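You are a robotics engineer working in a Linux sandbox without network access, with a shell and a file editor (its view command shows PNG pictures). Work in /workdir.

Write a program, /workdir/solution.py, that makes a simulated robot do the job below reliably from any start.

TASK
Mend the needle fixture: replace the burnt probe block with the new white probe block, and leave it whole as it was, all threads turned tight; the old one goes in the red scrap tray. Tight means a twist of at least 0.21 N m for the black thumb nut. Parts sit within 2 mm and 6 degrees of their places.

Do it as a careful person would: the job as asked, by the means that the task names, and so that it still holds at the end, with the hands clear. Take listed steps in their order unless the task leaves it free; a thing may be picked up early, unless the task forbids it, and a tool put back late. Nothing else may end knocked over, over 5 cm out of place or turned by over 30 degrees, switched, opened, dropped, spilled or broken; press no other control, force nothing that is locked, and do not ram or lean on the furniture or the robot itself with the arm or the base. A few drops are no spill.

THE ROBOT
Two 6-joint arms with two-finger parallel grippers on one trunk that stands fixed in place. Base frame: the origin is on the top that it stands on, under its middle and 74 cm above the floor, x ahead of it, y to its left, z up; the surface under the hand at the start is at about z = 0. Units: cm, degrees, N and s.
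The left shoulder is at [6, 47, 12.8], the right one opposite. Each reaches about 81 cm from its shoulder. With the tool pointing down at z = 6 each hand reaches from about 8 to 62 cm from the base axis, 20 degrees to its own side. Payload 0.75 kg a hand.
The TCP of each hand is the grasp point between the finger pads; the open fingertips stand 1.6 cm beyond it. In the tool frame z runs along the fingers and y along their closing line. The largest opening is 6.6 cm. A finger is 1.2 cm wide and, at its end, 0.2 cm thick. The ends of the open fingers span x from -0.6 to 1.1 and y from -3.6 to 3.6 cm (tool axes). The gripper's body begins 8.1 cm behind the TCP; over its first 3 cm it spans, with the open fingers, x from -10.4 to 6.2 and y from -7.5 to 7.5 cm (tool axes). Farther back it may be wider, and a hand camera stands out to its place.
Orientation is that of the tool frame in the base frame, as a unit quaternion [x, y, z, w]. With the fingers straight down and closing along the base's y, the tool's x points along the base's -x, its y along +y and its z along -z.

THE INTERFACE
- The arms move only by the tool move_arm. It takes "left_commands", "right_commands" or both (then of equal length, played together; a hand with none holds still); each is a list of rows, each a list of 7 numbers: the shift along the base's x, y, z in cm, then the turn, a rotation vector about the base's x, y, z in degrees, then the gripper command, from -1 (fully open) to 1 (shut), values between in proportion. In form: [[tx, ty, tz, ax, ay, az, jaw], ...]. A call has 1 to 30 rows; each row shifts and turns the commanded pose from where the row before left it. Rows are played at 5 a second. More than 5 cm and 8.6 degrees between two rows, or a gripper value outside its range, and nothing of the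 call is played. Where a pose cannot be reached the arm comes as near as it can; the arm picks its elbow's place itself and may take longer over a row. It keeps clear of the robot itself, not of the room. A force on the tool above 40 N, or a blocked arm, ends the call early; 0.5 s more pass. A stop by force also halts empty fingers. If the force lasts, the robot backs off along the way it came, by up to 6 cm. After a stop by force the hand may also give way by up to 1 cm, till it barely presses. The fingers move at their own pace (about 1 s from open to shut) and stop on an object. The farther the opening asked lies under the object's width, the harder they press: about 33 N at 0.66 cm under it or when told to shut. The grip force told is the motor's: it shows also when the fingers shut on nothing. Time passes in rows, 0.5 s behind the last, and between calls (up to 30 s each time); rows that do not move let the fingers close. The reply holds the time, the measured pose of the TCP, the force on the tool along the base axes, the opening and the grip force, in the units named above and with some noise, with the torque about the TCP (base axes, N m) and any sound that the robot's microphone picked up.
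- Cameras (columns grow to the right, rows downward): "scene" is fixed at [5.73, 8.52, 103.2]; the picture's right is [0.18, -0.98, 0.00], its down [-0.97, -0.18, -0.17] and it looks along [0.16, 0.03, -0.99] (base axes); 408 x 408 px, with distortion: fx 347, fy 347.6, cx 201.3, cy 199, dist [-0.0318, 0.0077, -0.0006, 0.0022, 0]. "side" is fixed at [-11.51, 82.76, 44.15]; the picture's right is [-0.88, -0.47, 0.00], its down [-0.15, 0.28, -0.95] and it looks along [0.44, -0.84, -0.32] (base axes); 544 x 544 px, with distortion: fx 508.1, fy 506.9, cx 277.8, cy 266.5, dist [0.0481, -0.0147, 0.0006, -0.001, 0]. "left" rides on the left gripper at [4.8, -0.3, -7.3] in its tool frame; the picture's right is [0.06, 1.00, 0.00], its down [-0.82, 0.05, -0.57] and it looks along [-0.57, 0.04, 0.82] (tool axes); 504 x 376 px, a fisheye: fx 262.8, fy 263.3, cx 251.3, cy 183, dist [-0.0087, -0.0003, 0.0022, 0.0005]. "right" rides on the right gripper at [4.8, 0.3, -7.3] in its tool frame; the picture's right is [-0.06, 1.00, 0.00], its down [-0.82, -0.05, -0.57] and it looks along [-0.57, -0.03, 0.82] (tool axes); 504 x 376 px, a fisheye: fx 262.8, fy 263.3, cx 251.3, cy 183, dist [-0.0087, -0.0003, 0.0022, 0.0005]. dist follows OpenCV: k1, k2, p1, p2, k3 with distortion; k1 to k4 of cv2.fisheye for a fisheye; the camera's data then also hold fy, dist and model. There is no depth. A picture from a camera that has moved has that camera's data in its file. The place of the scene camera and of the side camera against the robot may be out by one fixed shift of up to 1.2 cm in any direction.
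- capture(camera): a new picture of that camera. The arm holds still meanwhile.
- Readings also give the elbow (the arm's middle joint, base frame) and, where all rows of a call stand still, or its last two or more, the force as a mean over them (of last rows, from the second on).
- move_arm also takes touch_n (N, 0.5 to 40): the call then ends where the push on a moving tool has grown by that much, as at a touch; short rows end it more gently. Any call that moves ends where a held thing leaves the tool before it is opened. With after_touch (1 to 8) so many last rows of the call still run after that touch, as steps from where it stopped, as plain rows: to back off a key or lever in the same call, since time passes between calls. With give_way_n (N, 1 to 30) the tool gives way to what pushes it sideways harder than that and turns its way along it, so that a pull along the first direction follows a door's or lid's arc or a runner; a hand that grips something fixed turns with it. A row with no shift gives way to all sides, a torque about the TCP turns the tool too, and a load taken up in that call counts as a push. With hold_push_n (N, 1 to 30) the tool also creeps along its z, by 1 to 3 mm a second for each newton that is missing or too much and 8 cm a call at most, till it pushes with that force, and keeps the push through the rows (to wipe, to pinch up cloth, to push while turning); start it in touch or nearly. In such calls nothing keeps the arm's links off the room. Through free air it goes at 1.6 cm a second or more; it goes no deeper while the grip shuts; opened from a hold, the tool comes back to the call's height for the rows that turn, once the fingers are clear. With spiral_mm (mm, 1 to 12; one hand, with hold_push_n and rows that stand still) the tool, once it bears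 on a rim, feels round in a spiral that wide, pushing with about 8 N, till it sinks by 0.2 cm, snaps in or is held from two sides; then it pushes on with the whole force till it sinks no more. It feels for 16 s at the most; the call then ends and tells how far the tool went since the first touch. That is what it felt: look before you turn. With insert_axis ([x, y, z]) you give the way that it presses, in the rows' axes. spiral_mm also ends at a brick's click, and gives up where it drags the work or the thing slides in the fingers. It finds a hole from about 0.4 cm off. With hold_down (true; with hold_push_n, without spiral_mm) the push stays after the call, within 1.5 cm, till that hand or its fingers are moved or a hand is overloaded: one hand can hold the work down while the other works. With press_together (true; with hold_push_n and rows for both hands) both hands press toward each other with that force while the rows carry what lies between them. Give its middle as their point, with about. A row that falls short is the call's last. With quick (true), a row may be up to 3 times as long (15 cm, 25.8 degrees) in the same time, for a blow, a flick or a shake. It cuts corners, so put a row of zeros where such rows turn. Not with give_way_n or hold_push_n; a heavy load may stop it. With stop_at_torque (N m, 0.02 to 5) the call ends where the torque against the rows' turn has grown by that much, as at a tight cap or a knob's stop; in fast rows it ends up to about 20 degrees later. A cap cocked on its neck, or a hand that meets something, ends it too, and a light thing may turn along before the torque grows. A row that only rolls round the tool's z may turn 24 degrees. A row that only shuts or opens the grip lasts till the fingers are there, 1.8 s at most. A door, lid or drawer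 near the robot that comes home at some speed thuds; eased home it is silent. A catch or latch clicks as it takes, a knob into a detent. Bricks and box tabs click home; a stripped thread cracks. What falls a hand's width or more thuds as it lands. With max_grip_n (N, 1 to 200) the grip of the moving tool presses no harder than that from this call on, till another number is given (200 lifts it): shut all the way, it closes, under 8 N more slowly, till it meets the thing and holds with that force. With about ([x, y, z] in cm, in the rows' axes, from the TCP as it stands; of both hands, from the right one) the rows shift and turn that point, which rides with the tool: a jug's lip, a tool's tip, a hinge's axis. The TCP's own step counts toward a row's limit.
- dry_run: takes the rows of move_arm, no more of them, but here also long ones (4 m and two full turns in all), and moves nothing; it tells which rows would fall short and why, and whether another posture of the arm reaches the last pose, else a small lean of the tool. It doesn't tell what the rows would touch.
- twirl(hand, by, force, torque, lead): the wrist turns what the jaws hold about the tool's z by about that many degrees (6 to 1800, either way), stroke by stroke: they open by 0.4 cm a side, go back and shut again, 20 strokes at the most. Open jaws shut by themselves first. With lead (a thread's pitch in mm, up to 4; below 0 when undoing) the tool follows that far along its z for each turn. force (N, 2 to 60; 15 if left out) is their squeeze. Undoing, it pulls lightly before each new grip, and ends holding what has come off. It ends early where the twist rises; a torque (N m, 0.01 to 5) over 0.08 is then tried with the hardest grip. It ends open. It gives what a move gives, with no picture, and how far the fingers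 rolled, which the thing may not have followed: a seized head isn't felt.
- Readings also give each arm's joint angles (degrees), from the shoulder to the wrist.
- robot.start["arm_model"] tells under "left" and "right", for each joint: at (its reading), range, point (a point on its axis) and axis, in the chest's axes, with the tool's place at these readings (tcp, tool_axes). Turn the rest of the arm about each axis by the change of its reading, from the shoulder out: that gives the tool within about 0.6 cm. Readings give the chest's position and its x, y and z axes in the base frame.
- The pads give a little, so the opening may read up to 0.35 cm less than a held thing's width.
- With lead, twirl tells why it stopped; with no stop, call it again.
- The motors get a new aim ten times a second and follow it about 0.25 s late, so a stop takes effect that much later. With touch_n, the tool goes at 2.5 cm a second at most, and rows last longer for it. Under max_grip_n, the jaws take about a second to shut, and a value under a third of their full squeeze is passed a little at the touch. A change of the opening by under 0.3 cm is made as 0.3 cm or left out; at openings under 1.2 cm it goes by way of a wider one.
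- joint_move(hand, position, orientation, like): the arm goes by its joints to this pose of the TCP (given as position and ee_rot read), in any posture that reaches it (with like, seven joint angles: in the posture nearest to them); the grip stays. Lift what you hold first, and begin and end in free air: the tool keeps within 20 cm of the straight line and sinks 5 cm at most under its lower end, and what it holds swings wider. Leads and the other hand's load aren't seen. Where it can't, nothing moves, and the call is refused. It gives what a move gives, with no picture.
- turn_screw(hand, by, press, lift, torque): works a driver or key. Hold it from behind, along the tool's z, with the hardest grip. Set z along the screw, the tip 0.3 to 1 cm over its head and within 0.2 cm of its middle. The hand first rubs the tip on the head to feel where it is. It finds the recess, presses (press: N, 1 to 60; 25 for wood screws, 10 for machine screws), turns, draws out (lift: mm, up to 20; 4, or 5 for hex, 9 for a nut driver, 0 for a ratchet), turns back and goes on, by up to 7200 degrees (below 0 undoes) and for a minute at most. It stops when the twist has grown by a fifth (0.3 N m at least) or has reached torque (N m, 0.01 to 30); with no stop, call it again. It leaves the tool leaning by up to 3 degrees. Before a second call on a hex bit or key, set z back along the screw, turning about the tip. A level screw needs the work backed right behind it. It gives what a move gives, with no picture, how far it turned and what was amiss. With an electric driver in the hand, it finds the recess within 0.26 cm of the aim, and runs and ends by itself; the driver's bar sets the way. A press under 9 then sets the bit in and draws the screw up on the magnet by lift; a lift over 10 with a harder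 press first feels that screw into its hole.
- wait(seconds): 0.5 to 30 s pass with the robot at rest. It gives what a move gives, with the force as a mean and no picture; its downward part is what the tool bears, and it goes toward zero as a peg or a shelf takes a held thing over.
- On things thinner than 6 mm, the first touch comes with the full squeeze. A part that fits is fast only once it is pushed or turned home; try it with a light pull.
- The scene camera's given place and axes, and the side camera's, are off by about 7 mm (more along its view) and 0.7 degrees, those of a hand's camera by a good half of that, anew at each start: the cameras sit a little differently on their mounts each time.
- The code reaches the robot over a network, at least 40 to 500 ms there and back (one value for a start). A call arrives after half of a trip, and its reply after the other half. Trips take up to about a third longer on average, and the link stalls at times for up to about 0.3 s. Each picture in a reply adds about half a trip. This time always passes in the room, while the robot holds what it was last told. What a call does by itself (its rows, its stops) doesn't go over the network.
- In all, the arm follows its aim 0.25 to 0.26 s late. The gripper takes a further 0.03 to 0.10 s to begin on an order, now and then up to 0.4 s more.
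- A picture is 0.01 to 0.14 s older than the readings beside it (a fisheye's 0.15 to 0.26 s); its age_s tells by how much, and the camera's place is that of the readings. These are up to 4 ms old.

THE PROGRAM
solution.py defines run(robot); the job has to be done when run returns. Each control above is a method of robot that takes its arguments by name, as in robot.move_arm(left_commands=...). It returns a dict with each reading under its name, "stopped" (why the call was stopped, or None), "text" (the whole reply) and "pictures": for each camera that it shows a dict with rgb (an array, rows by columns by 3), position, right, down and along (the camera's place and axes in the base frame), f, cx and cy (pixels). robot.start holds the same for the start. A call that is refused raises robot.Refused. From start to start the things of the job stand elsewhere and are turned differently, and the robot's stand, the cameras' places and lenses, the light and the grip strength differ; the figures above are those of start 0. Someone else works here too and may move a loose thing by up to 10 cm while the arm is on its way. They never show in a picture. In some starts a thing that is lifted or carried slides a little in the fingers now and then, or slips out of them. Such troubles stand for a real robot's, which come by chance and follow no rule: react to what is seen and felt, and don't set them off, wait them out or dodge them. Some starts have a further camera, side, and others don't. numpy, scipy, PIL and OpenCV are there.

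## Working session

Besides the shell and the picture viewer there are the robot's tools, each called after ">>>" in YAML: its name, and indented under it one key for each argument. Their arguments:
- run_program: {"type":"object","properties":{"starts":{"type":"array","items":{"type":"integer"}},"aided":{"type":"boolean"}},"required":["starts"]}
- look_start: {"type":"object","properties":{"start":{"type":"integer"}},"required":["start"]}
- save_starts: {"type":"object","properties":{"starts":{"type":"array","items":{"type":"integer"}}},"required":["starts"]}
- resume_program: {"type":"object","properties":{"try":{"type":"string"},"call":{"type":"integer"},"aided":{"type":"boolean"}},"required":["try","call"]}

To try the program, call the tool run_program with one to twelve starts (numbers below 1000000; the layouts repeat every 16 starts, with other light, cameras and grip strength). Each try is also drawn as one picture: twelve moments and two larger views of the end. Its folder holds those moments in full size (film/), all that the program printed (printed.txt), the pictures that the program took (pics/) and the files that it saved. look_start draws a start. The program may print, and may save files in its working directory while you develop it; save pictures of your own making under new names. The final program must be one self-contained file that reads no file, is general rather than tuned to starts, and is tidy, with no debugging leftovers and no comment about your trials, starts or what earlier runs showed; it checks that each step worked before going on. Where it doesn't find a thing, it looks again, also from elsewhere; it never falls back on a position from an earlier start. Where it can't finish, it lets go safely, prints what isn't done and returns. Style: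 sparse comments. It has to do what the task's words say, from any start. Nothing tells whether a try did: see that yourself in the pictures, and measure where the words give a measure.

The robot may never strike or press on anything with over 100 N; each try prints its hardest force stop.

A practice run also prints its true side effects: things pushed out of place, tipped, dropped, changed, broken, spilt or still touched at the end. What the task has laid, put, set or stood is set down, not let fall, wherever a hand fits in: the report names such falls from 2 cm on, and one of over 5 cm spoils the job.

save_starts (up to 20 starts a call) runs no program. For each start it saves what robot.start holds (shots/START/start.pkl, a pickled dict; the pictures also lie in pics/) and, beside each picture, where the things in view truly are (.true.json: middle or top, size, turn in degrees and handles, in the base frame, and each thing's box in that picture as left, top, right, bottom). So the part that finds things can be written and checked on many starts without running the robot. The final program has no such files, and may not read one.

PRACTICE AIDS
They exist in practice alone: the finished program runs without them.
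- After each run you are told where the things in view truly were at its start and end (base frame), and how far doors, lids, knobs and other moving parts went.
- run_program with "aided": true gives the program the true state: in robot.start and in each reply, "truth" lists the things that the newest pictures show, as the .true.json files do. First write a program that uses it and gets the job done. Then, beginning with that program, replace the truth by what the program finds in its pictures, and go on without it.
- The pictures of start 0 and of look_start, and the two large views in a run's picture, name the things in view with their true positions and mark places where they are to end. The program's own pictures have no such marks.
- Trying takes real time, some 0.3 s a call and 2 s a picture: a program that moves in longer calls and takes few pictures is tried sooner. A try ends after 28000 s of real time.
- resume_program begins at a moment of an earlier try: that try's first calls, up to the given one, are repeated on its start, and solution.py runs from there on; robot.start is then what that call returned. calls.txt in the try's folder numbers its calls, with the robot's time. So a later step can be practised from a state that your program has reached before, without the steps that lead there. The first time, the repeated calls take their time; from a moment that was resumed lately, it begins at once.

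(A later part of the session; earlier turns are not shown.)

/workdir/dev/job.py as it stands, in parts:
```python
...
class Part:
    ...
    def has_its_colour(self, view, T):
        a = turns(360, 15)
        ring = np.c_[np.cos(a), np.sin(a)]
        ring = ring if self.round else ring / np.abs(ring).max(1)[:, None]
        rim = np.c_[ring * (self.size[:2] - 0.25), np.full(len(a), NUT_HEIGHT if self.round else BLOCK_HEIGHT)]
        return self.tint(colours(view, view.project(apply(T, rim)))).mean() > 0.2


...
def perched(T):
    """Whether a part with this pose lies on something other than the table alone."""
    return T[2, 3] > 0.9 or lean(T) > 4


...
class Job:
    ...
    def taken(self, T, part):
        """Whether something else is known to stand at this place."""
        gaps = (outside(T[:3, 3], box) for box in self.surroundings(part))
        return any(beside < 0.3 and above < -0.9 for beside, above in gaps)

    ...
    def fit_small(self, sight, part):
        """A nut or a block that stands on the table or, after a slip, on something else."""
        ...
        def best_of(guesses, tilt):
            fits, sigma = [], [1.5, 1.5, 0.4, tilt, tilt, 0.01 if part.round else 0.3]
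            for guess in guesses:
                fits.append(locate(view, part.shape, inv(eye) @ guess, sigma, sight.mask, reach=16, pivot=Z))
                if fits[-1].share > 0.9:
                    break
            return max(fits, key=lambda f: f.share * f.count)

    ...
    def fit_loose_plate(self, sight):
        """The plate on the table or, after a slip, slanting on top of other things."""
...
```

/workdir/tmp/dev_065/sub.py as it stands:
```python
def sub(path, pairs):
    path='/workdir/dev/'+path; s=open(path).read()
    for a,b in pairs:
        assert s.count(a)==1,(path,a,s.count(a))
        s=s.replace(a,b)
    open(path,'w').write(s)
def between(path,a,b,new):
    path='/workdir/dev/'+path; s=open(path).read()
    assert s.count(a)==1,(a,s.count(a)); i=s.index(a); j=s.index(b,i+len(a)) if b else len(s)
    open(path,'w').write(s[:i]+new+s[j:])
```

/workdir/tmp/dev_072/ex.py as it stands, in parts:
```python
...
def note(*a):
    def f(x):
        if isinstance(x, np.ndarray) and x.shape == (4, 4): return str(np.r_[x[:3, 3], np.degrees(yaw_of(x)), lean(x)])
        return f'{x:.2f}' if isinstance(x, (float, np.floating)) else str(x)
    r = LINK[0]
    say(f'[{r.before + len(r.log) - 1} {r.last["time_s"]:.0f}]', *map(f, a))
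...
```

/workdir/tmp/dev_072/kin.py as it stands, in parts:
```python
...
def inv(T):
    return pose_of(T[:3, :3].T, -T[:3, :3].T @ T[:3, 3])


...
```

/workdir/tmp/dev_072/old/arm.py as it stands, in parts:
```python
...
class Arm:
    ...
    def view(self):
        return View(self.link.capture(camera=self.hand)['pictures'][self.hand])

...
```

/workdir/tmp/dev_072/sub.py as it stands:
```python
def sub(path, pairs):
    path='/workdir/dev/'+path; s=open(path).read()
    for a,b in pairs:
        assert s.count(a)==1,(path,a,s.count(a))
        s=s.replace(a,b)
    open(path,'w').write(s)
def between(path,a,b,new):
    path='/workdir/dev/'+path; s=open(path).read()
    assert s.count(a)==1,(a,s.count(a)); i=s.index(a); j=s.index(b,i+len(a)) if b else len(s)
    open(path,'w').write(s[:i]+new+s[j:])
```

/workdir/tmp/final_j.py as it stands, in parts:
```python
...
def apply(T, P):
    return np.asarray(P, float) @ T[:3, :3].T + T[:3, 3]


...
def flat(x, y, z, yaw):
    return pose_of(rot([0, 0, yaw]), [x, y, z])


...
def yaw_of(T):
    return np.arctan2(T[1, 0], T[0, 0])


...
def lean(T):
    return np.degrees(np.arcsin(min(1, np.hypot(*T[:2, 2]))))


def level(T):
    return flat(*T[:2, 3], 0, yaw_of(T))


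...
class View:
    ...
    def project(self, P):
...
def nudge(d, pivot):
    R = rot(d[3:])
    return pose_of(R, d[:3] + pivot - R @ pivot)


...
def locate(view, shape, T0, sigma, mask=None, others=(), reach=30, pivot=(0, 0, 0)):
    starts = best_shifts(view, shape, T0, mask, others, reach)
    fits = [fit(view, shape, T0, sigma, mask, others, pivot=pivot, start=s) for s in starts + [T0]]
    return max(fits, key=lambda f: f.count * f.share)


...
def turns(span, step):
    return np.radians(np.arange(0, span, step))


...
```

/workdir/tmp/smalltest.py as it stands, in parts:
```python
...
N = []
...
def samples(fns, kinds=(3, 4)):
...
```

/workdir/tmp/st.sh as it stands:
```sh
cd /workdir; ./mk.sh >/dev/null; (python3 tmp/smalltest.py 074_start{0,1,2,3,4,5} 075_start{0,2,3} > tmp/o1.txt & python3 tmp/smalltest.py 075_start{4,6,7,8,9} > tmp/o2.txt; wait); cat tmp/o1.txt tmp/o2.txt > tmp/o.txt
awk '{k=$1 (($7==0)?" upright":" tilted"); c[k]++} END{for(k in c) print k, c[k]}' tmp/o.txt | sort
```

```bash
cd /workdir && sed -n 560,1079p dev/job.py
```

```text
            cost += 6 * trial.endwise() + 20 * (part is self.plate and turn != part.turn)
            cost += 4 * bool(aside) + 2 * (aside != part.aside)
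            cost += 12 * sum(np.linalg.norm(gap(T, B) * [1, 1, 0, 0, 0, 2]) < 0.9 for B in arm.barred)
            cost += 8 * slant + 2 * (slant != part.slant) + 4 * arm.crowding(hanging(T) + 3 * Z)
            # turned across, the gripper's body would meet the arm's own base
            cost += 8 * max(14 + 4 * abs(np.sin(arm.roll(T))) - 1.5 * slant - arm.distance(T[:3, 3]), 0)
            if abs(arm.roll(T)) < 2.85 and arm.distance(hanging(T)) > 16:
                options.append((cost, turn, aside, slant, min(OPENING, gape + 0.7 * (space > 1 and not aside)), T))
        return min(options, key=lambda o: o[0])[1:] if options else None

    def close_on(self, part):
        arm = self.arm
        arm.grip(0, max_grip_n=30)
        if part.fallen and arm.width > part.width() + 0.35:
            # a block that is cocked in its pocket rights itself as it comes up
            start = arm.pose
            if arm.draw_up(start, 1.2, 13) and not arm.grips(part):
                arm.move(start, 0.45, False)
        if not arm.grips(part):
            raise Snag(f'the fingers missed the {part.name}')
        self.hold(part)

    def hold(self, part):
        if part.round:
            part.turn = 0.0
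        self.arm.held, self.arm.in_hand = part, inv(part.hand_pose())
        part.state, part.fallen = 'held', False

    def pick(self, part):
        arm = self.arm
        stages = [(12.5 - part.hold, 2.5), (part.size[2] + 2.3 - part.hold, 0.35), (0, 0.25)]

        def aim():
            grasp = self.grasp(arm, part)
            if grasp is None:
                raise Snag(f'the {part.name} is out of reach')
            part.turn, part.aside, part.slant, opening, goal = grasp
            return opening, arm.eased(backed(goal, stages[stage][0]), 0 if stage else 4)

        stage = 0
        for _ in range(9):
            opening, goal = aim()
            if stage < 2 and abs(arm.width - opening) > 0.35:
                arm.grip(opening)
            if stage == 0 or np.hypot(*(inv(goal) @ arm.pose)[:2, 3]) > 1.5:
                self.travel(goal)
            if stage:
                arm.settle(goal, 0.15, 0.15 if stage == 2 else 0.4, 1.5, 3)
            if not self.see_loose(Sight(arm), part):
                part.state = 'lost'
                raise Snag(f'the {part.name} is not where it was')
            e = gap(aim()[1], arm.pose)
            miss = np.hypot(*e[:2]) + (0 if part.round else 2 * abs(e[5]))
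            if miss < stages[stage][1]:
                stage += 1
            elif miss > 0.8 and stage == 2:
                arm.move(backed(arm.pose, stages[1][0]), 0.7)
                stage = 1
            if stage == len(stages):
                break
        else:
            raise Snag(f'the hand did not come to rest at the {part.name}')
        self.close_on(part)
        if part is self.plate and perched(part.pose):
            bottom = part.box(part.pose)[3] - PLATE_HEIGHT
            arm.move(raised(level(part.pose), bottom) @ inv(arm.in_hand), 0.4)
            self.lift_out(part, max(STUD_TOP + 1.8 - bottom, 0.9))
        else:
            arm.move(backed(arm.pose, 2 + 8 * part.slant), 0.7)
            self.see_held(Sight(arm))

    def bring_near(self, part, arm):
        """Has the other hand pass a part over by way of the table, where it is too far off for this one."""
        if part.state == 'lost':
            self.find(part)
        if part.state == 'lying' and self.grasp(arm, part) is None:
            self.use(next(other for other in self.arms if other is not arm))
            self.pick(part)
        if part.state == 'held' and arm.held is not part:
            self.put(self.free_spot(part, self.arms))

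    def held_squarely(self, part):
        """Whether the grip lets the part go onto its seat; the fingertips must stay out of the pocket."""
        in_hand = self.arm.in_hand
        awry = part.endwise() or lean(in_hand) > 10 or inv(in_hand)[2, 3] < part.hold - 0.6
        return not (part.aside or part.slant or part is self.new and awry)

    def take(self, part, arm):
        self.bring_near(part, arm)
        if part.state != 'held':
            self.use(arm)
            self.pick(part)
        for _ in range(3):
            if self.held_squarely(part):
                return
            self.put(self.free_spot(part, [arm]))
            self.pick(part)
        raise Snag(f'the {part.name} is not gripped squarely')

    def sink(self, goal, rest, wiggle=0.0):
        """Lowers the load in light steps, circling a little where it stalls; tells how far above `rest` it stays."""
        arm = self.arm
        above, stalls, step, lag = arm.pose[2, 3] - goal[2, 3], 0, 0.75, 0.0
        while stalls < 4:
            depth = max(above - (0.45 if stalls else step), rest - 0.4)
            path = arm.line(raised(goal, depth - lag), 0.3)
            if stalls and wiggle:
                end, r = path[-1], wiggle * stalls
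                path += [flat(r * np.cos(a), r * np.sin(a), 0, 0) @ end for a in turns(450, 45)] + [end, end]
            arm.follow(path, False)
            was, above = above, arm.pose[2, 3] - goal[2, 3]
            note('sink', stalls, depth, dg(gap(arm.pose, goal)), arm.force)
            if above < rest + 0.22 and depth < rest - 0.2:
                break
            stalls, step = (stalls + 1, 0.75) if above > (was + depth) / 2 - 0.03 else (0, 1.0)
            # a stall without a push comes from the joints' friction
            if stalls and not wiggle and arm.force[2] < 4:
                lag = min(lag + 0.25, 0.6)
        return above - rest

    def let_go(self, state):
        arm, part = self.arm, self.arm.held
        part.pose, part.state, part.measured = level(arm.pose @ arm.in_hand), state, True
        arm.held, start = None, arm.pose
        arm.grip(part.gape())
        # a finger that brushes the part can catch on it
        for aside, pull in ((0, 9), (0.3, 9), (-0.3, 9), (0, 20)):
            if arm.draw_up(start @ flat(0, aside, 0, 0), part.size[2] + 3.2 - part.hold, pull):
                return
        raise Snag(f'the fingers do not come clear of the {part.name}')

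    def put(self, spot):
        arm, part = self.arm, self.arm.held
        try:
            self.travel(raised(spot, 2.5) @ inv(arm.in_hand))
            sight = Sight(arm)
            self.see_held(sight)
            ground, seen, _ = chart(sight.view, sight.eye, spot[:2, 3], 3, 0, sight.mask)
            note('red', (red(ground) * seen).mean())
            if (red(ground) * seen).mean() > 0.1:
                raise Snag(f'the tray is in the way of the {part.name}')
            arm.settle(raised(spot, 1) @ inv(arm.in_hand), 0.4, 0.5, 1.5, 2)
            if self.sink(spot @ inv(arm.in_hand), 0.15) > 0.65:
                raise Snag(f'something is in the way of the {part.name}')
        except Snag:
            if arm.grips(part):
                self.blocked.append((spot, *part.size))
            raise
        self.let_go('lying')
        if not self.see_loose(Sight(arm), part):
            part.state = 'lost'
            raise Snag(f'the {part.name} is not where it was put')

    def lay_down(self):
        """Sets the load down by touch alone."""
        part = self.arm.held
        goal = self.free_spot(part, [self.arm]) @ part.hand_pose()
        self.travel(raised(goal, 4))
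        self.sink(goal, 0)
        self.let_go('lost')

    # The steps of the job

    def over_seat(self, part, rise, roll=None):
        """Brings the hand over a part's seat and looks at the fixture."""
        arm = self.arm
        if roll is None:
            part.turn = min(turns(360, 180), key=lambda turn: abs(arm.roll(self.fixture @ downward([0, 0, 0], turn))))
        for z in (13.5, part.seat[2, 3] + part.hold + rise):
            p = apply(self.fixture, [part.seat[0, 3], 0, z])
            self.travel(downward(p, yaw_of(self.fixture) + part.turn) if roll is None else arm.facing(p, roll))
            if z == 13.5 and not self.see_fixture(Sight(arm)):
                self.study_fixture()
                raise Snag('the fixture was not in sight')
        return self.look_at_fixture()

    def centre_on(self, nut, offset):
        arm = self.arm
        goal = downward(apply(self.fixture @ nut.seat, offset + nut.hold * Z), heading(arm.pose))
        arm.settle(goal, 0.12, 0.25, 0.9, 3)
        arm.relax()
        note('centre', dg(gap(arm.pose, goal)), np.degrees(arm.slack))

    def see_nut(self, nut, about=None):
        rises = (0, 0.4, 0.8) if about is None else (about, about - 0.25, about + 0.25)
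        offset = self.see_seated(self.look_at_fixture(), nut, rises)
        if offset is None:
            raise Snag('the nut is not to be seen on its stud')
        return offset

    def turn_nut(self, nut, to, force=25, **options):
        self.undisturbed.clear()
        self.loosened, nut.fallen = True, False
        stopped = self.arm.stroke(to, 0, max_grip_n=force, **options)
        note('turned', stopped, self.arm.force, self.arm.twist, self.arm.width, np.degrees(self.arm.joints[5]))
        if not self.arm.grips(nut):
            raise Snag('the fingers missed the nut')
        return stopped

    def wind_back(self, nut, to):
        """Lets the nut go and turns the hand back, high enough to pass over the needles."""
        arm = self.arm
        arm.move(downward(arm.pose[:3, 3] + 1.1 * Z, heading(arm.pose)), 0.6, width=nut.gape())
        arm.stroke(to)

    def unscrew(self, nut):
        if nut.state == 'seated':
            arm = self.use(self.nearest(self.fixture @ nut.seat))
            arm.grip(nut.gape())
            self.over_seat(nut, 2.6, -ROLL)
            offset, free = self.see_nut(nut), 0
            if nut.home is None:
                nut.home = min(offset[2], 0.1)
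            for _ in range(16):
                self.centre_on(nut, offset)
                if nut.fallen:
                    self.close_on(nut)
                    break
                self.turn_nut(nut, ROLL)
                free += ramp(offset[2] - nut.home, TRAVEL - 0.3, TRAVEL - 0.05)
                if free > 1.8:
                    break
                self.wind_back(nut, -ROLL)
                offset = self.see_nut(nut, offset[2] + 0.1)
            else:
                raise Snag('the nut does not come undone')
            self.lift_out(nut, 1.8)
        self.set_aside(nut)

    def lift_out(self, part, by):
        arm = self.arm
        self.hold(part)
        self.undisturbed.clear()
        if not arm.draw_up(arm.pose, by, 13):
            arm.held, part.state = None, 'seated'
            raise Snag(f'the {part.name} is still fast')
        self.see_held(Sight(arm))

    def set_aside(self, part):
        if part.state == 'lying' and part.fallen:
            self.take(part, self.nearest(part.pose))
        if part.state == 'held':
            self.put(self.free_spot(part, [self.arm]))

    def take_out(self, part, by):
        arm = self.use(self.nearest(self.fixture))
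        arm.grip(OPENING if part.fallen else part.gape())
        self.over_seat(part, 2.2)
        for rise in (1.2, 0):
            arm.settle(self.fixture @ part.seat @ part.hand_pose(rise), 0.1, 0.2, 1, 4)
            if rise:
                self.look_at_fixture()
        self.close_on(part)
        self.lift_out(part, by)

    def remove_plate(self):
        if self.plate.state == 'seated':
            self.take_out(self.plate, 5.4)
        self.set_aside(self.plate)

    def tray_spot(self, arm, least_room=1):
        """The best pose in the tray for the burnt block from this arm, or None."""
        options = []
        for x in np.linspace(-2.7, 2.7, 5):
            for y in (-1.3, 0, 1.3):
                for turn in turns(360, 90):
                    T = self.tray @ downward([x, y, self.old.hold + TRAY_FLOOR], turn)
                    space = room(apply(T, hand_points(self.old.gape())), self.obstacles('tray'))
                    clear = space >= least_room and T[0, 3] + arm.side * T[1, 3] > 0
                    if clear and arm.reaches(T[:3, 3] + 5 * Z) and abs(arm.roll(T)) < 2.6:
                        cost = np.hypot(x, 2 * y) + 0.5 * abs(arm.roll(T) - arm.roll(arm.pose))
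                        options.append((cost + 3 * max(4 - space, 0) + 2 * arm.cramp(T[:3, 3] + 4 * Z), T))
        return min(options, key=lambda o: o[0])[1] if options else None

    def over_tray(self, height, least_room=1):
        goal = self.tray_spot(self.arm, least_room)
        if goal is None:
            raise Snag('the tray is out of reach')
        return raised(goal, height - goal[2, 3])

    def study_tray(self):
        """Looks at the tray from one place after another until its ends and its sides are measured."""
        arm = self.arm
        for height, back, turn in ((11, 3, 0), (14, 0, 0.7), (14, 4, 0), (14, 0, -0.7), (17, 0, 0)):
            T = self.viewpoint(self.over_tray(height, 0) @ flat(back, 0, 0, turn))
            if abs(arm.roll(T)) < 2.8:
                self.travel(T)
                if self.see_tray() < 0.5:
                    return
        self.tray = self.spot(TRAY_PATTERN, 'scrap tray', self.scene())
        self.use(arm)
        raise Snag('the tray was not where it was expected')

    def scrap_old(self):
        part = self.old
        if part.state == 'scrapped':
            return
        if part.state == 'seated':
            self.take_out(part, 2.7)
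        first = self.arm or self.nearest(self.tray)
        arm = first if self.tray_spot(first) is not None else self.nearest(self.tray)
        self.take(part, arm)
        for _ in range(3):
            self.study_tray()
            goal, before = self.over_tray(7.8), self.tray
            self.travel(goal)
            arm.settle(goal, 0.4, 0.6, 2, 2)
            doubt = self.see_tray()
            sure = doubt < 0.5 or (np.isfinite(doubt) and np.hypot(*gap(self.tray, before)[:2]) < 1.5)
            if sure and np.all(np.abs(apply(inv(self.tray), arm.pose[:3, 3])[:2]) < [3.4, 1.9]):
                break
        else:
            raise Snag('the hand did not come to rest over the tray')
        goal = level(arm.pose @ arm.in_hand) @ inv(arm.in_hand)
        arm.move(raised(goal, 1.8), 0.8)
        if self.sink(goal, TRAY_FLOOR) > 0.8:
            raise Snag('the burnt block did not reach the floor of the tray')
        self.let_go('scrapped')
        if not self.see_scrapped(Sight(arm)):
            part.state = 'lost'
            raise Snag('the burnt block is not to be seen in the tray')

    def seat_goal(self, part, rise):
        """The hand's pose that holds the load this far above its seat."""
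        arm = self.arm
        target = self.fixture @ part.seat @ flat(0, 0, rise, 0)
        if part.round:
            return target @ flat(0, 0, 0, yaw_of(inv(target) @ arm.pose @ arm.in_hand)) @ inv(arm.in_hand)
        goals = [target @ flat(0, 0, 0, a) @ inv(arm.in_hand) for a in turns(360, 180)]
        if part is self.plate and abs(arm.roll(goals[0])) < 2.8:
            return goals[0]
        return min(goals, key=lambda T: abs(arm.roll(T)))

    def misfit(self, part):
        """How far the load's lower end lies beside its seat, and how far above."""
        P = inv(self.fixture @ part.seat) @ self.arm.pose @ self.arm.in_hand
        ends = np.array([[k * (0 if part.round else 0.88 * part.size[0]), 0, 0] for k in (-1, 1)])
        there = apply(P, ends * np.sign(P[0, 0]))
        return np.linalg.norm((there - ends)[:, :2], axis=1).max(), P[2, 3]

    def line_up(self, part, rise, off):
        arm = self.arm
        for _ in range(6):
            goal = self.seat_goal(part, rise)
            arm.settle(goal, 0.6 * off, 0.2, 0.45 if part is self.plate else 0.9, 3)
            if part is self.plate:
                self.see_held(Sight(arm))
            else:
                self.look_at_fixture()
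            beside, above = self.misfit(part)
            note('line up', beside, above, dg(gap(arm.pose, self.seat_goal(part, rise))))
            if beside < off and abs(above - rise) < 0.3:
                return

    def insert(self, part, entry, rest):
        """Lowers the load onto its seat, which it meets at the height `entry` and where it stops at `rest`."""
        arm = self.arm
        for _ in range(4):
            self.line_up(part, entry + 0.35, 0.1)
            self.undisturbed.clear()
            left = self.sink(self.seat_goal(part, 0), rest, 0.14)
            truth(arm)
            if left < 0.3:
                return
            arm.move(self.seat_goal(part, entry + 0.8), 0.7)
        raise Snag(f'the {part.name} does not go onto its seat')

    def check_seated(self, part):
        offset = self.see_seated(self.look_at_fixture(), part, (0, 0.5, 1.0))
        if offset is None or offset[2] > 0.22:
            raise Snag(f'the {part.name} does not sit home')

    def sits_home(self, part):
        self.use(self.nearest(self.fixture)).grip(part.gape())
        offset = self.see_seated(self.over_seat(part, 4), part, (0, 0.5, 1.0), 0.8)
        part.fallen = offset is None or offset[2] > 0.15
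        return not part.fallen

    def fit_new(self):
        part = self.new
        if part.state == 'seated':
            if self.sits_home(part):
                return
            self.take_out(part, 2.7)
        self.take(part, self.nearest(self.fixture))
        self.travel(self.seat_goal(part, 5))
        self.look_at_fixture()
        if not self.held_squarely(part):
            raise Snag('the white block hangs askew in the fingers')
        self.line_up(part, 3.2, 0.3)
        self.insert(part, BASE_TOP - POCKET_FLOOR, 0)
        self.let_go('seated')
        self.check_seated(part)

    def fit_plate(self):
        part = self.plate
        if part.state == 'seated':
            if self.sits_home(part):
                return
            self.take_out(part, 5.4)
        self.take(part, self.nearest(self.fixture))
        # the plate hides the fixture once it is over it
        self.travel(self.fixture @ flat(0, -7.5, 0, 0) @ inv(self.fixture) @ self.seat_goal(part, 5.2))
        self.look_at_fixture()
        self.travel(self.seat_goal(part, 5.2))
        self.insert(part, STUD_TOP - BASE_TOP, 0)
        self.let_go('seated')
        self.check_seated(part)

    def tighten(self, nut, near):
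        """One clockwise stroke, in small steps from where the twist rises; tells the greatest twist read."""
        arm, peak = self.arm, 0
        force = 200 if near else 25
        while arm.wrist > 8 - ROLL and self.turn_nut(nut, -ROLL, force, step=10 if near else 23, stop_at_torque=0.12):
            for k in range(9):
                if arm.width < nut.width() - 0.22:
                    return 0
                if arm.wrist < -ROLL or (k > 2 and peak < 0.15):
                    break
                self.turn_nut(nut, arm.wrist - 5, 200, step=2.5)
                peak = max(peak, arm.twist)
                if peak > FIRM:
                    break
            if peak > 0.15:
                break
        return peak

    def screw_on(self, nut):
        arm = self.nearest(self.fixture @ nut.seat)
        if nut.state == 'seated':
            self.use(arm).grip(nut.gape())
            self.over_seat(nut, 2.6, ROLL)
        else:
            self.take(nut, arm)
            self.travel(arm.facing(apply(self.fixture @ nut.seat, [0, 0, nut.hold + 4]), ROLL))
            self.look_at_fixture()
            self.insert(nut, STUD_TOP - NUT_SEAT, TRAVEL)
            arm.held, nut.state = None, 'seated'
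            if np.hypot(*arm.in_hand[:2, 3]) < 0.25 and lean(arm.in_hand) < 3:
                self.turn_nut(nut, -ROLL)
            self.wind_back(nut, ROLL)
        offset = self.see_nut(nut)
        for _ in range(14):
            self.centre_on(nut, offset)
            peak = self.tighten(nut, offset[2] < 0.2)
            truth(arm)
            self.wind_back(nut, ROLL)
            offset = self.see_nut(nut, max(offset[2] - 0.1, 0))
            if peak > TIGHT and offset[2] > 0.28:
                self.unscrew(nut)
                raise Snag('the nut seized before it was down')
            if peak > TIGHT:
                print(f'nut tightened to {peak:.2f} N m as read')
                return
        raise Snag('the nut does not come tight')

    def fetch_new(self):
        self.bring_near(self.new, self.nearest(self.fixture))

    def steps(self):
        return ([('find the fixture and the tray', self.survey), ('find the white block', self.fetch_new)]
                + [('undo a nut', self.unscrew, nut) for nut in self.nuts]
                + [('lift the plate off', self.remove_plate), ('scrap the burnt block', self.scrap_old),
                   ('fit the white block', self.fit_new), ('put the plate back', self.fit_plate)]
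                + [('tighten a nut', self.screw_on, nut) for nut in self.nuts])

    # When something goes wrong

    def come_clear(self):
        """Raises the hand from the work and makes sure of its load."""
        arm = self.arm
        if arm is None:
            return
        part = arm.held
        if part and not arm.grips(part):
            arm.held, part.state, part.fallen, part.pose = None, 'lost', True, level(arm.pose @ arm.in_hand)
            self.undisturbed.clear()
        if not arm.held and arm.jaw > 0.9:
            arm.grip(max(arm.width + 1.2, 4))
        T = (backed if lean(arm.pose) > 10 else raised)(arm.pose, max(12 - arm.pose[2, 3], 0))
        arm.move(arm.leaned(downward(T[:3, 3], heading(T))), 1.0)
        if arm.held:
            try:
                self.see_held(Sight(arm))
            except Snag:
                self.lay_down()

    def recover(self):
        self.come_clear()
        for part in self.parts:
            if part.pose is not None and (part.state == 'lost' or part.state == 'seated' and part.fallen):
                self.find(part)

    def attempt(self, step, *args):
        for tries in range(6):
            try:
                if tries:
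                    self.recover()
                step(*args)
                return True
            except (Snag, self.link.Refused) as snag:
                print(snag)
                note('SNAG', snag)
                truth(self.arm or self.arms[0])
            except Stuck as stuck:
                print(stuck)
                break
        return False

    def withdraw(self):
        for _ in range(4):
            try:
                self.come_clear()
                if self.arm and self.arm.held:
                    self.lay_down()
                self.park()
                return True
            except (Snag, Stuck, self.link.Refused) as snag:
                print(snag)
        return False
```

```bash
cd /workdir && cat dev/parts.py; cat tmp/smalltest.py; cat mk.sh; cat final.py
```

```text
# the ends of three edges of a finger, in the tool frame with the jaws shut
FINGER = np.array([[0.598, -0.007, 1.662], [-0.305, -0.006, 1.614], [-0.162, 0.011, 1.510],
                   [-2.433, 0.643, -4.751], [0.879, 0.247, 1.585], [1.778, 2.191, -2.902]])
STUD_X, STUD_TOP = 8.8, 7.0
BASE_TOP, POCKET_FLOOR, TRAY_FLOOR = 3.0, 1.8, 0.4
PLATE_HEIGHT, BLOCK_HEIGHT, NUT_HEIGHT, NUT_RADIUS, BORE = 2.6, 2.7, 1.5, 1.46, 0.425
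NUT_SEAT = BASE_TOP + PLATE_HEIGHT
# the strip of the plate between its windows and its edge
RAIL_Y, RAIL_WIDTH = 1.85, 1.6


def finger_shape(width):
    s = Shape()
    for k in (-1, 1):
        W = (FINGER + [0, width / 2, 0]) * [1, k, 1]
        s.line(W[0], W[1], k * Y, np.zeros(3), DARK, pitch=0.08, trim=0.12)
        s.line(W[2], W[3], k * Y, np.zeros(3), DARK, pitch=0.15)
        s.line(W[4], W[5], -X, np.zeros(3), DARK, pitch=0.12)
    return s


def finger_mask(view, T, width):
    mask = np.zeros(view.rgb.shape[:2], np.uint8)
    root = [[-3.3, 0.9, -7], [-1, 8, -7], [2.5, 9, -5], [2.3, 2.4, -3.4]]
    outline = np.vstack([FINGER[[0, 1, 3]], root, FINGER[[5, 4]]])
    for k in (-1, 1):
        pts = (outline + [0, width / 2, 0]) * [1, k, 1]
        P = np.vstack([np.linspace(a, b, 12) for a, b in zip(pts, np.roll(pts, -1, 0))])
        cv2.fillPoly(mask, [np.round(view.project(apply(T, P))).astype(np.int32)], 1)
    return cv2.dilate(mask, np.ones((7, 7), np.uint8))


def add_plate(s, z, bores=(-1, 1)):
    top, under = z + PLATE_HEIGHT, z + 1.7
    s.frame(0, 0, top, 10, 2.7, GREEN, crease=ANY)
    s.uprights(0, 0, z, top, 10, 2.7, GREEN)
    for x in (-5, 0, 5):
        s.frame(x, 0, top, 1.54, 0.99, LIGHT, hole=True)
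    for k in bores:
        s.ring(k * STUD_X, 0, top, BORE, DARK, count=16)
    for k in (-1, 1):
        s.line([k * 10, -2.7, z], [k * 10, 2.7, z], Z, k * X, GREEN)
        s.line([-7.6, k * 2.7, under], [7.6, k * 2.7, under], Z, k * Y, GREEN)
        for j in (-1, 1):
            s.line([j * 7.6, k * 2.7, z], [j * 10, k * 2.7, z], Z, k * Y, GREEN)
        s.box(k * STUD_X, 0, z, top, 1.2, 2.7)
    s.box(0, 0, under, top, 10, 2.7)
    return s


def nut_shape():
    s = Shape()
    s.ring(0, 0, NUT_HEIGHT, NUT_RADIUS, DARK, -1, count=48)
    s.ring(0, 0, 0.54, NUT_RADIUS, DARK, 1, count=48)
    s.ring(0, 0, NUT_HEIGHT, BORE, DARK, count=20)
    s.box(0, 0, 0.55, NUT_HEIGHT, 1.0, 1.0)
    return s


def block_shape():
    s = Shape()
    s.frame(0, 0, BLOCK_HEIGHT, 1.8, 1.3, ANY, crease=ANY, pitch=0.15)
    s.uprights(0, 0, 0, BLOCK_HEIGHT, 1.8, 1.3, ANY, pitch=0.2)
    s.belt(0, 0, 0, 1.8, 1.3, Z, ANY, pitch=0.15)
    s.box(0, 0, 0, BLOCK_HEIGHT, 1.8, 1.3)
    s.box(0, 0, BLOCK_HEIGHT, 4.1, 1.4, 0.75)
    return s


def tray_shape():
    s = Shape()
    for n, t, h, w in ((X, Y, 6.5, 5), (Y, X, 5, 6.5)):
        for out in (-n, n):
            rim, foot, wall = h * out + 2.8 * Z, (h - 0.2) * out, out - 0.07 * Z
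            s.line(rim - w * t, rim + w * t, -out, Z, RED, hidden=wall, trim=1)
            s.line(foot - w * t, foot + w * t, Z, wall, RED, trim=1.2)
    return s


def fixture_shape(plate, loose=False):
    """The fixture with or without its plate; a loose plate only hides things."""
    s = Shape()
    s.frame(0, 0, BASE_TOP, 11, 5.2, ANY)
    s.belt(0, 0, POCKET_FLOOR, 11, 5.2, -Z, BLUE, 0.1)
    s.belt(0, 0, 0, 11, 5.2, Z, BLUE, 0.1, weight=0.3)
    s.frame(0, -4.18, BASE_TOP, 4.57, 0.53, YELLOW)
    s.box(0, 0, 0, BASE_TOP, 11, 5.2)
    for k in (-1, 1):
        for j in (-1, 1):
            s.ring(k * 9.98, j * 4.29, 3.28, 0.12, DARK, count=8)
        if plate:
            s.box(k * STUD_X, 0, NUT_SEAT + 0.3, 8.0, 1.3, 1.3)
        else:
            s.frame(k * 5, 0, 4.49, 1.8, 1.3, YELLOW if k > 0 else BLUE, crease=ANY)
            s.box(k * 5, 0, BASE_TOP, 4.49, 1.8, 1.3)
            s.box(k * 5, 0, 4.5, 5.9, 1.3, 0.75)
            s.box(k * STUD_X, 0, BASE_TOP, STUD_TOP, 0.3, 0.3)
    if not plate:
        s.box(0, 0, BASE_TOP, 4.5, 1.8, 1.3)
        s.box(0, 0, 4.5, 5.9, 1.3, 0.75)
    elif loose:
        s.box(0, 0, BASE_TOP, NUT_SEAT, 10.15, 2.85)
    else:
        add_plate(s, BASE_TOP, ())
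    return s
import sys, glob, pickle, time
g = {'__name__': 'x'}; exec(open('/workdir/solution.py').read(), g); globals().update({k: v for k, v in g.items() if k != '__name__'})
N = []
g['note'] = lambda *a: N.append(a)
class S: pass
lk = S(); lk.start = lk.last = pickle.load(open('/workdir/shots/0/start.pkl', 'rb'))
names = ['black thumb nut'] * 2 + ['', 'burnt probe block', 'white probe block']
def samples(fns, kinds=(3, 4)):
  for fn in fns:
    for d in pickle.load(open(f'/workdir/tmp/small_{fn}.pkl', 'rb')):
        if d['k'] not in kinds: continue
        job = Job(lk); job.fixture, job.tray = d['fixture'], d['tray']
        for p, q in zip(job.parts, d['parts']): vars(p).update(q)
        s = S(); s.view, s.eye, s.mask = View(d['pic']), d['eye'], d['mask']
        part = job.parts[d['k']]
        fx = [t for t in d['truth'] if t['name'] == 'needle fixture' and 'centre' in t]
        off = (apply(job.fixture, [0, 0.3, 0])[:2] - fx[0]['centre'][:2]) if fx else np.zeros(2)
        tr = [(np.array(t['centre']) + np.r_[off, 0], t['tilt'], t['yaw']) for t in d['truth'] if t['name'] == names[d['k']] and 'centre' in t]
        tr.sort(key=lambda t: np.linalg.norm(t[0][:2] - part.pose[:2, 3]))
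        if tr: yield fn, d, job, s, part, tr[0]
if __name__ == '__main__':
    for fn, d, job, s, part, tr in samples(sys.argv[1:]):
        if s.eye[2, 3] < 19: continue
        was = part.measured; part.measured = False; part.pose = level(part.pose); t = time.time()
        f = job.fit_small(s, part)
        head = f'{fn[2:3]}/{fn[9:]} {d["call"]} {part.name[:5]} h{s.eye[2,3]:.0f} tilt {tr[1]} z {tr[0][2]}'
        if f:
            T = s.eye @ f.pose; c = apply(T, [0, 0, 0.8 if part.round else 2.1])
            dy = (np.degrees(yaw_of(T)) - tr[2] + 90) % 180 - 90
            ok = np.linalg.norm(c - tr[0]) < 0.7 and abs(dy) < 8 and abs(lean(T) - tr[1]) < 8
            print('ok  ' if ok else 'BAD ', head, f'{f.share:.2f}', f.count, 'lean', round(lean(T)), 'err', (c - tr[0]).round(1), round(dy))
        else: print('none', head)
#!/bin/bash
cd /workdir; (echo "import cv2"; cat dev/base.py dev/kin.py dev/vis.py dev/parts.py dev/find.py dev/arm.py dev/job.py dev/ex.py dev/main.py) > solution.py
[ -n "$1" ] && sed -i "s|^RESUME = None|RESUME = '$1'|" solution.py
python3 -c "import solution" ; date
import re
parts=[open(f'/workdir/dev/{f}.py').read().strip('\n') for f in ('head','kin','vis','parts','find','arm','job','tail')]
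s='\n\n\n'.join(parts)+'\n'
s=re.sub(r'^ +(note|truth)\(.*\n','',s,flags=re.M)
open('/workdir/solution.py','w').write(s)
compile(s,'solution.py','exec')
assert not re.search(r'\b(note|say|dg|MARK|truth)\(',s.replace('the truth',''))
for i,l in enumerate(s.split('\n'),1):
    if len(l)>120: print(i,len(l),l)
print(len(s.split('\n')),'lines')
```

```bash
cd /workdir && cat > tmp/ed5.py <<'EOF'
exec(open('/workdir/dev/sub.py').read())
between('job.py', '        def best_of(guesses, tilt):', '    def fit_loose_plate(self, sight):', '''        def best_of(guesses, rise, tilt):
            fits, sigma = [], [1.5, 1.5, rise, tilt, tilt, 0.01 if part.round else 0.3]
            for guess in guesses:
                fits.append(locate(view, part.shape, inv(eye) @ guess, sigma, sight.mask, reach=16, pivot=Z))
                if fits[-1].share > 0.9:
                    break
            return max(fits, key=lambda f: f.share * f.count)

        for T in [part.pose] * part.measured + [T for T, _ in found]:
            if self.taken(T, part):
                continue
            known = T is part.pose
            spins = [0] if part.round or known else turns(180, 22.5)
            start = (T if perched(T) else level(T)) @ flat(0, 0, 0, yaw_of(part.pose) - yaw_of(T))
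            f = best_of([start @ flat(0, 0, 0, a) for a in spins], 0.2 if perched(T) else 0.4, 0.025)
            if part.round and perched(T) and 0.4 < f.share < 0.9:
                tips = [nudge(0.25 * np.r_[0, 0, 0, np.cos(a), np.sin(a), 0], Z) for a in turns(360, 60)]
                tipped = best_of([eye @ f.pose @ tip for tip in tips], 0.4, 0.15)
                f = tipped if tipped.share > f.share + 0.08 else f
            note('small', part.name, f.count, f.share, eye @ f.pose)
            # the fixture's many edges make a block seem to stand where none does
            least = 0.7 if not perched(T) else 0.6 if known else 0.7 if part.round else 0.9
            clear = f.share > least and f.count > 30 and part.has_its_colour(view, f.pose)
            if clear and lean(eye @ f.pose) < 27 and not self.taken(eye @ f.pose, part):
                return f
        return None

''')
EOF
python3 tmp/ed5.py && sed -n 366,408p dev/job.py && time bash tmp/st.sh && grep -v '^none' tmp/o.txt | sort | head -100
```

```text
    def fit_small(self, sight, part):
        """A nut or a block that stands on the table or, after a slip, on something else."""
        view, eye, (height, reach, yaws, terms) = sight.view, sight.eye, part.pattern
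        found = search(view, eye, part.pattern, part.pose[:2, 3], 14, sight.mask, 4)
        for box in self.surroundings(part):
            if part.fallen and box[1] > 6 and box[2] > 2:
                pattern = height + box[3], reach, yaws, [term for term in terms if term[2] is not AROUND]
                tops = search(view, eye, pattern, box[0][:2, 3], 12, sight.mask, 8)
                found += [(raised(T, box[3]), 0.7 * score) for T, score in tops if outside(T[:3, 3], box)[0] < 0.5]
        found.sort(key=lambda c: 0.01 * np.linalg.norm(c[0][:2, 3] - part.pose[:2, 3]) - c[1])

        def best_of(guesses, rise, tilt):
            fits, sigma = [], [1.5, 1.5, rise, tilt, tilt, 0.01 if part.round else 0.3]
            for guess in guesses:
                fits.append(locate(view, part.shape, inv(eye) @ guess, sigma, sight.mask, reach=16, pivot=Z))
                if fits[-1].share > 0.9:
                    break
            return max(fits, key=lambda f: f.share * f.count)

        for T in [part.pose] * part.measured + [T for T, _ in found]:
            if self.taken(T, part):
                continue
            known = T is part.pose
            spins = [0] if part.round or known else turns(180, 22.5)
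            start = (T if perched(T) else level(T)) @ flat(0, 0, 0, yaw_of(part.pose) - yaw_of(T))
            f = best_of([start @ flat(0, 0, 0, a) for a in spins], 0.2 if perched(T) else 0.4, 0.025)
            if part.round and perched(T) and 0.4 < f.share < 0.9:
                tips = [nudge(0.25 * np.r_[0, 0, 0, np.cos(a), np.sin(a), 0], Z) for a in turns(360, 60)]
                tipped = best_of([eye @ f.pose @ tip for tip in tips], 0.4, 0.15)
                f = tipped if tipped.share > f.share + 0.08 else f
            note('small', part.name, f.count, f.share, eye @ f.pose)
            # the fixture's many edges make a block seem to stand where none does
            least = 0.7 if not perched(T) else 0.6 if known else 0.7 if part.round else 0.9
            clear = f.share > least and f.count > 30 and part.has_its_colour(view, f.pose)
            if clear and lean(eye @ f.pose) < 27 and not self.taken(eye @ f.pose, part):
                return f
        return None

    def fit_loose_plate(self, sight):
        """The plate on the table or, after a slip, slanting on top of other things."""
        view, eye, plate = sight.view, sight.eye, self.plate
        slants = [(0, 0), (0, 0.14), (0, -0.14), (0, 0.3), (0, -0.3), (0.35, 0), (-0.35, 0)]
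BAD tilted 3
none tilted 55
none upright 15
ok upright 26
BAD  5/2 335 burnt h22 tilt 61 z 3.9 0.95 35 lean 0 err [0.3 0.1 1. ] 89
BAD  5/3 383 white h22 tilt 87 z 5.5 0.73 103 lean 1 err [10.5 -2.4 -3.4] 46
BAD  5/3 390 white h22 tilt 31 z 4.4 0.74 69 lean 0 err [ 18.  -11.5  -2.2] 70
ok   4/1 268 burnt h22 tilt 0 z 5.1 0.97 112 lean 0 err [ 0.1 -0.  -0. ] 0
ok   4/2 289 burnt h22 tilt 0 z 5.1 0.98 112 lean 1 err [-0.1 -0.1 -0.1] -1
ok   4/2 292 burnt h23 tilt 0 z 5.1 0.99 115 lean 0 err [ 0.  -0.1  0. ] -1
ok   4/4 286 burnt h22 tilt 0 z 5.1 0.94 109 lean 0 err [ 0.2  0.  -0. ] 0
ok   4/4 289 burnt h22 tilt 0 z 5.1 0.93 109 lean 0 err [ 0.2  0.  -0.1] -1
ok   4/5 289 burnt h22 tilt 0 z 5.1 0.91 123 lean 0 err [0.1 0.  0. ] 0
ok   4/5 293 burnt h22 tilt 0 z 5.1 0.96 111 lean 0 err [ 0.1 -0.2  0.1] 1
ok   4/5 353 white h22 tilt 0 z 5.1 0.97 107 lean 1 err [-0.  -0.1  0. ] 1
ok   5/0 267 burnt h21 tilt 0 z 2.1 0.93 108 lean 1 err [ 0.2 -0.1 -0.1] 0
ok   5/0 270 burnt h19 tilt 0 z 2.1 1.00 116 lean 0 err [ 0.1 -0.1  0. ] 0
ok   5/0 365 white h22 tilt 0 z 5.1 1.00 110 lean 1 err [ 0.1 -0.1 -0.1] 0
ok   5/0 368 white h22 tilt 0 z 5.1 0.91 123 lean 1 err [ 0.1 -0.1 -0.1] 0
ok   5/3 274 burnt h22 tilt 0 z 5.1 0.94 114 lean 0 err [ 0.1  0.  -0. ] 1
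ok   5/3 277 burnt h22 tilt 0 z 5.1 1.00 99 lean 0 err [ 0.1  0.  -0.1] 1
ok   5/4 282 burnt h22 tilt 0 z 5.1 0.95 128 lean 0 err [-0.  -0.  -0.1] 0
ok   5/4 285 burnt h22 tilt 0 z 5.1 0.93 109 lean 0 err [-0.  -0.  -0.2] 0
ok   5/4 353 white h22 tilt 0 z 5.1 0.92 106 lean 1 err [-0.  -0.1 -0. ] -1
ok   5/6 295 burnt h23 tilt 0 z 5.1 0.93 109 lean 1 err [ 0.2 -0.1 -0.2] -1
ok   5/8 270 burnt h23 tilt 0 z 5.1 0.95 78 lean 0 err [ 0.1 -0.2 -0. ] 0
ok   5/8 279 burnt h23 tilt 0 z 5.1 0.95 121 lean 1 err [ 0.   0.  -0.1] -1
ok   5/8 282 burnt h23 tilt 0 z 5.1 0.99 109 lean 1 err [ 0.1 -0.  -0.1] 0
ok   5/8 305 burnt h23 tilt 0 z 5.1 0.93 108 lean 0 err [ 0.1 -0.1 -0.1] -1
ok   5/9 277 burnt h22 tilt 0 z 5.1 0.98 114 lean 0 err [0.1 0.1 0. ] 0
ok   5/9 280 burnt h22 tilt 0 z 5.1 0.99 114 lean 0 err [ 0.1 -0.  -0. ] 0
ok   5/9 370 white h22 tilt 0 z 5.1 0.99 114 lean 0 err [ 0.1 -0.   0. ] 0
ok   5/9 373 white h23 tilt 0 z 5.1 1.00 116 lean 1 err [0.1 0.  0. ] 0
real	0m50.665s
user	1m30.180s
sys	0m3.678s
```

```bash
cd /workdir && grep '^none' tmp/o.txt | awk '$7==0'; cat > tmp/sv.py <<'EOF'
import sys; sys.argv=[sys.argv[0]]+sys.argv[1:]
exec(open('/workdir/tmp/smalltest.py').read().split("if __name__ == '__main__':")[0])
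want = [a.split(':') for a in sys.argv[1:]]
ims=[]
for fn0, call in want:
  for fn, d, job, s, part, tr in samples([fn0]):
    if d['call'] != int(call): continue
    part.measured=False; part.pose=level(part.pose); N.clear()
    f = job.fit_small(s, part)
    for n in N: print(fn, call, n[1], n[2], round(n[3],2), n[4][:3,3].round(1), round(np.degrees(yaw_of(n[4]))))
    print('   true', tr)
    im = s.view.rgb.astype(np.uint8).copy()
    if f:
        P = np.array([[x,y,z] for x in (-1.8,1.8) for y in (-1.3,1.3) for z in (0,2.7)])
        for p in s.view.project(apply(f.pose,P)): cv2.circle(im,(int(p[0]),int(p[1])),2,(255,0,255),-1)
    ims.append(im)
while len(ims)%2: ims.append(ims[-1]*0)
M=np.vstack([np.hstack(ims[i:i+2]) for i in range(0,len(ims),2)])
cv2.imwrite('/workdir/tmp/a.png',cv2.resize(M,None,fx=1.5,fy=1.5)[...,::-1])
EOF
python3 tmp/sv.py 075_start3:383 075_start3:390 075_start2:335
```

```text
none 4/1 265 burnt h22 tilt 0 z 5.1
none 4/5 351 white h22 tilt 0 z 5.1
none 4/5 356 white h22 tilt 0 z 5.1
none 5/0 253 burnt h22 tilt 0 z 2.1
none 5/0 255 burnt h22 tilt 0 z 2.1
none 5/0 258 burnt h22 tilt 0 z 2.1
none 5/0 360 white h22 tilt 0 z 5.1
none 5/0 362 white h22 tilt 0 z 5.1
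none 5/4 351 white h22 tilt 0 z 5.1
none 5/4 356 white h23 tilt 0 z 5.1
none 5/6 292 burnt h23 tilt 0 z 5.1
none 5/8 257 burnt h22 tilt 0 z 5.1
none 5/8 260 burnt h22 tilt 0 z 5.1
none 5/8 262 burnt h21 tilt 0 z 5.1
none 5/8 316 burnt h23 tilt 0 z 5.1
075_start3 383 white block 54 0.49 [26.7  9.9  3.1] 178
075_start3 383 white block 74 0.64 [38.4  8.1  0.1] -172
075_start3 383 white block 103 0.73 [39.3  4.9 -0. ] 168
   true (array([28.79,  7.33,  5.5 ]), 87, -58.0)
075_start3 390 white block 69 0.74 [47.9 -2.7  0.1] -117
   true (array([29.89,  8.83,  4.4 ]), 31, -7.0)
075_start2 335 burnt block 35 0.95 [31.6  3.8  2.8] 179
   true (array([31.33,  3.69,  3.9 ]), 61, -90.0)
```

View /workdir/tmp/a.png

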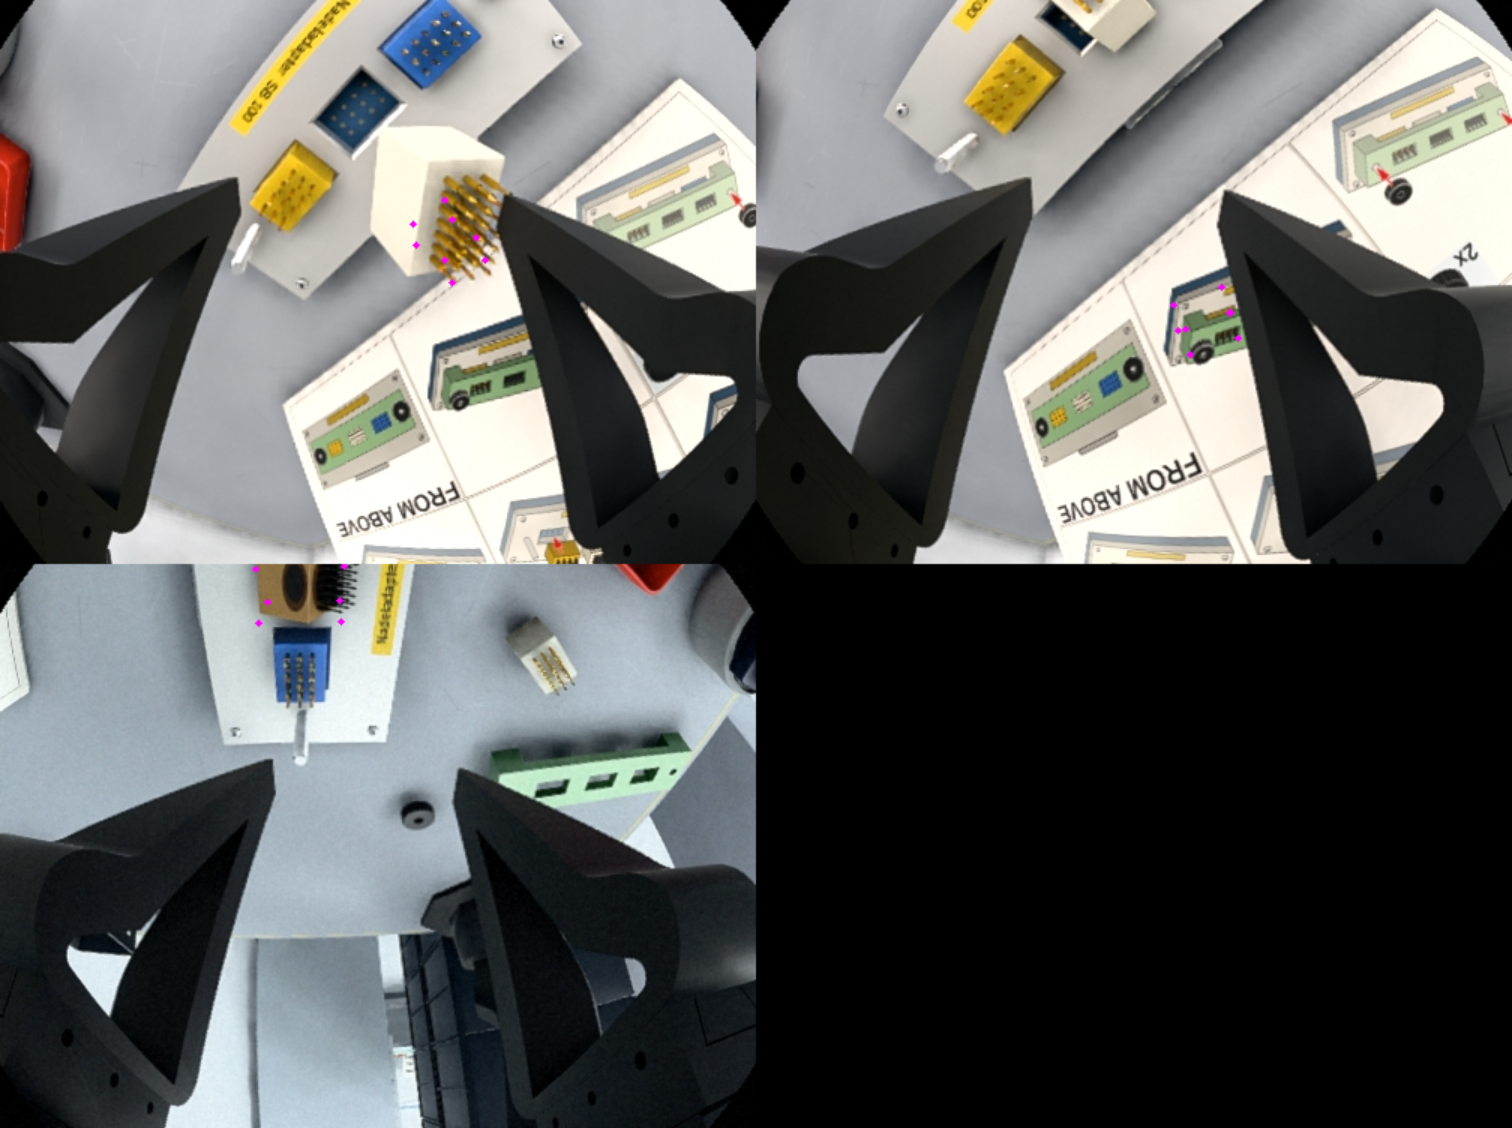

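```bash
cd /workdir && python3 tmp/sv.py 075_start8:257 075_start8:260 075_start8:262 075_start4:351 075_start4:356 075_start0:360
```

```text
075_start8 257 burnt block 93 0.85 [32.9 15.3  2.9] -14
075_start8 257 burnt block 87 0.62 [21.7 10.2 -0.1] -108
075_start8 257 burnt block 63 0.59 [45.4 22.5  0.2] -86
075_start8 257 burnt block 61 0.73 [43.7 21.8  3. ] -104
075_start8 257 burnt block 29 0.83 [13.   3.1  0.1] -83
   true (array([33.13, 14.76,  5.1 ]), 0, -107.0)
075_start8 260 burnt block 117 0.89 [33.1 14.8  3. ] 73
075_start8 260 burnt block 45 0.56 [45.3 18.3  0. ] -14
075_start8 260 burnt block 31 0.52 [42.6 17.4  3. ] 78
075_start8 260 burnt block 12 0.47 [36.4  4.5  3. ] 46
075_start8 260 burnt block 17 0.38 [35.8  4.8  3. ] 20
075_start8 260 burnt block 0 0 [37.3  3.3  3. ] -15
075_start8 260 burnt block 0 0 [37.5  3.3  3. ] -15
075_start8 260 burnt block 0 0 [37.8  3.3  3. ] -15
   true (array([33.13, 14.76,  5.1 ]), 0, -107.0)
075_start8 262 burnt block 99 0.9 [33.2 14.8  3. ] 73
075_start8 262 burnt block 40 0.45 [40.3 17.6  3. ] 154
075_start8 262 burnt block 9 1.0 [37.7  4.1  3. ] 34
075_start8 262 burnt block 20 0.91 [37.1  5.   3. ] 40
075_start8 262 burnt block 9 1.0 [37.7  4.1  3. ] 34
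   true (array([33.13, 14.76,  5.1 ]), 0, -107.0)
   true (array([32.43,  5.08,  5.1 ]), 0, -86.0)
075_start4 356 white block 91 0.72 [31.3  5.5  2.9] -175
   true (array([32.43,  5.08,  5.1 ]), 0, -86.0)
   true (array([24.21, 16.73,  5.1 ]), 0, -79.0)
```

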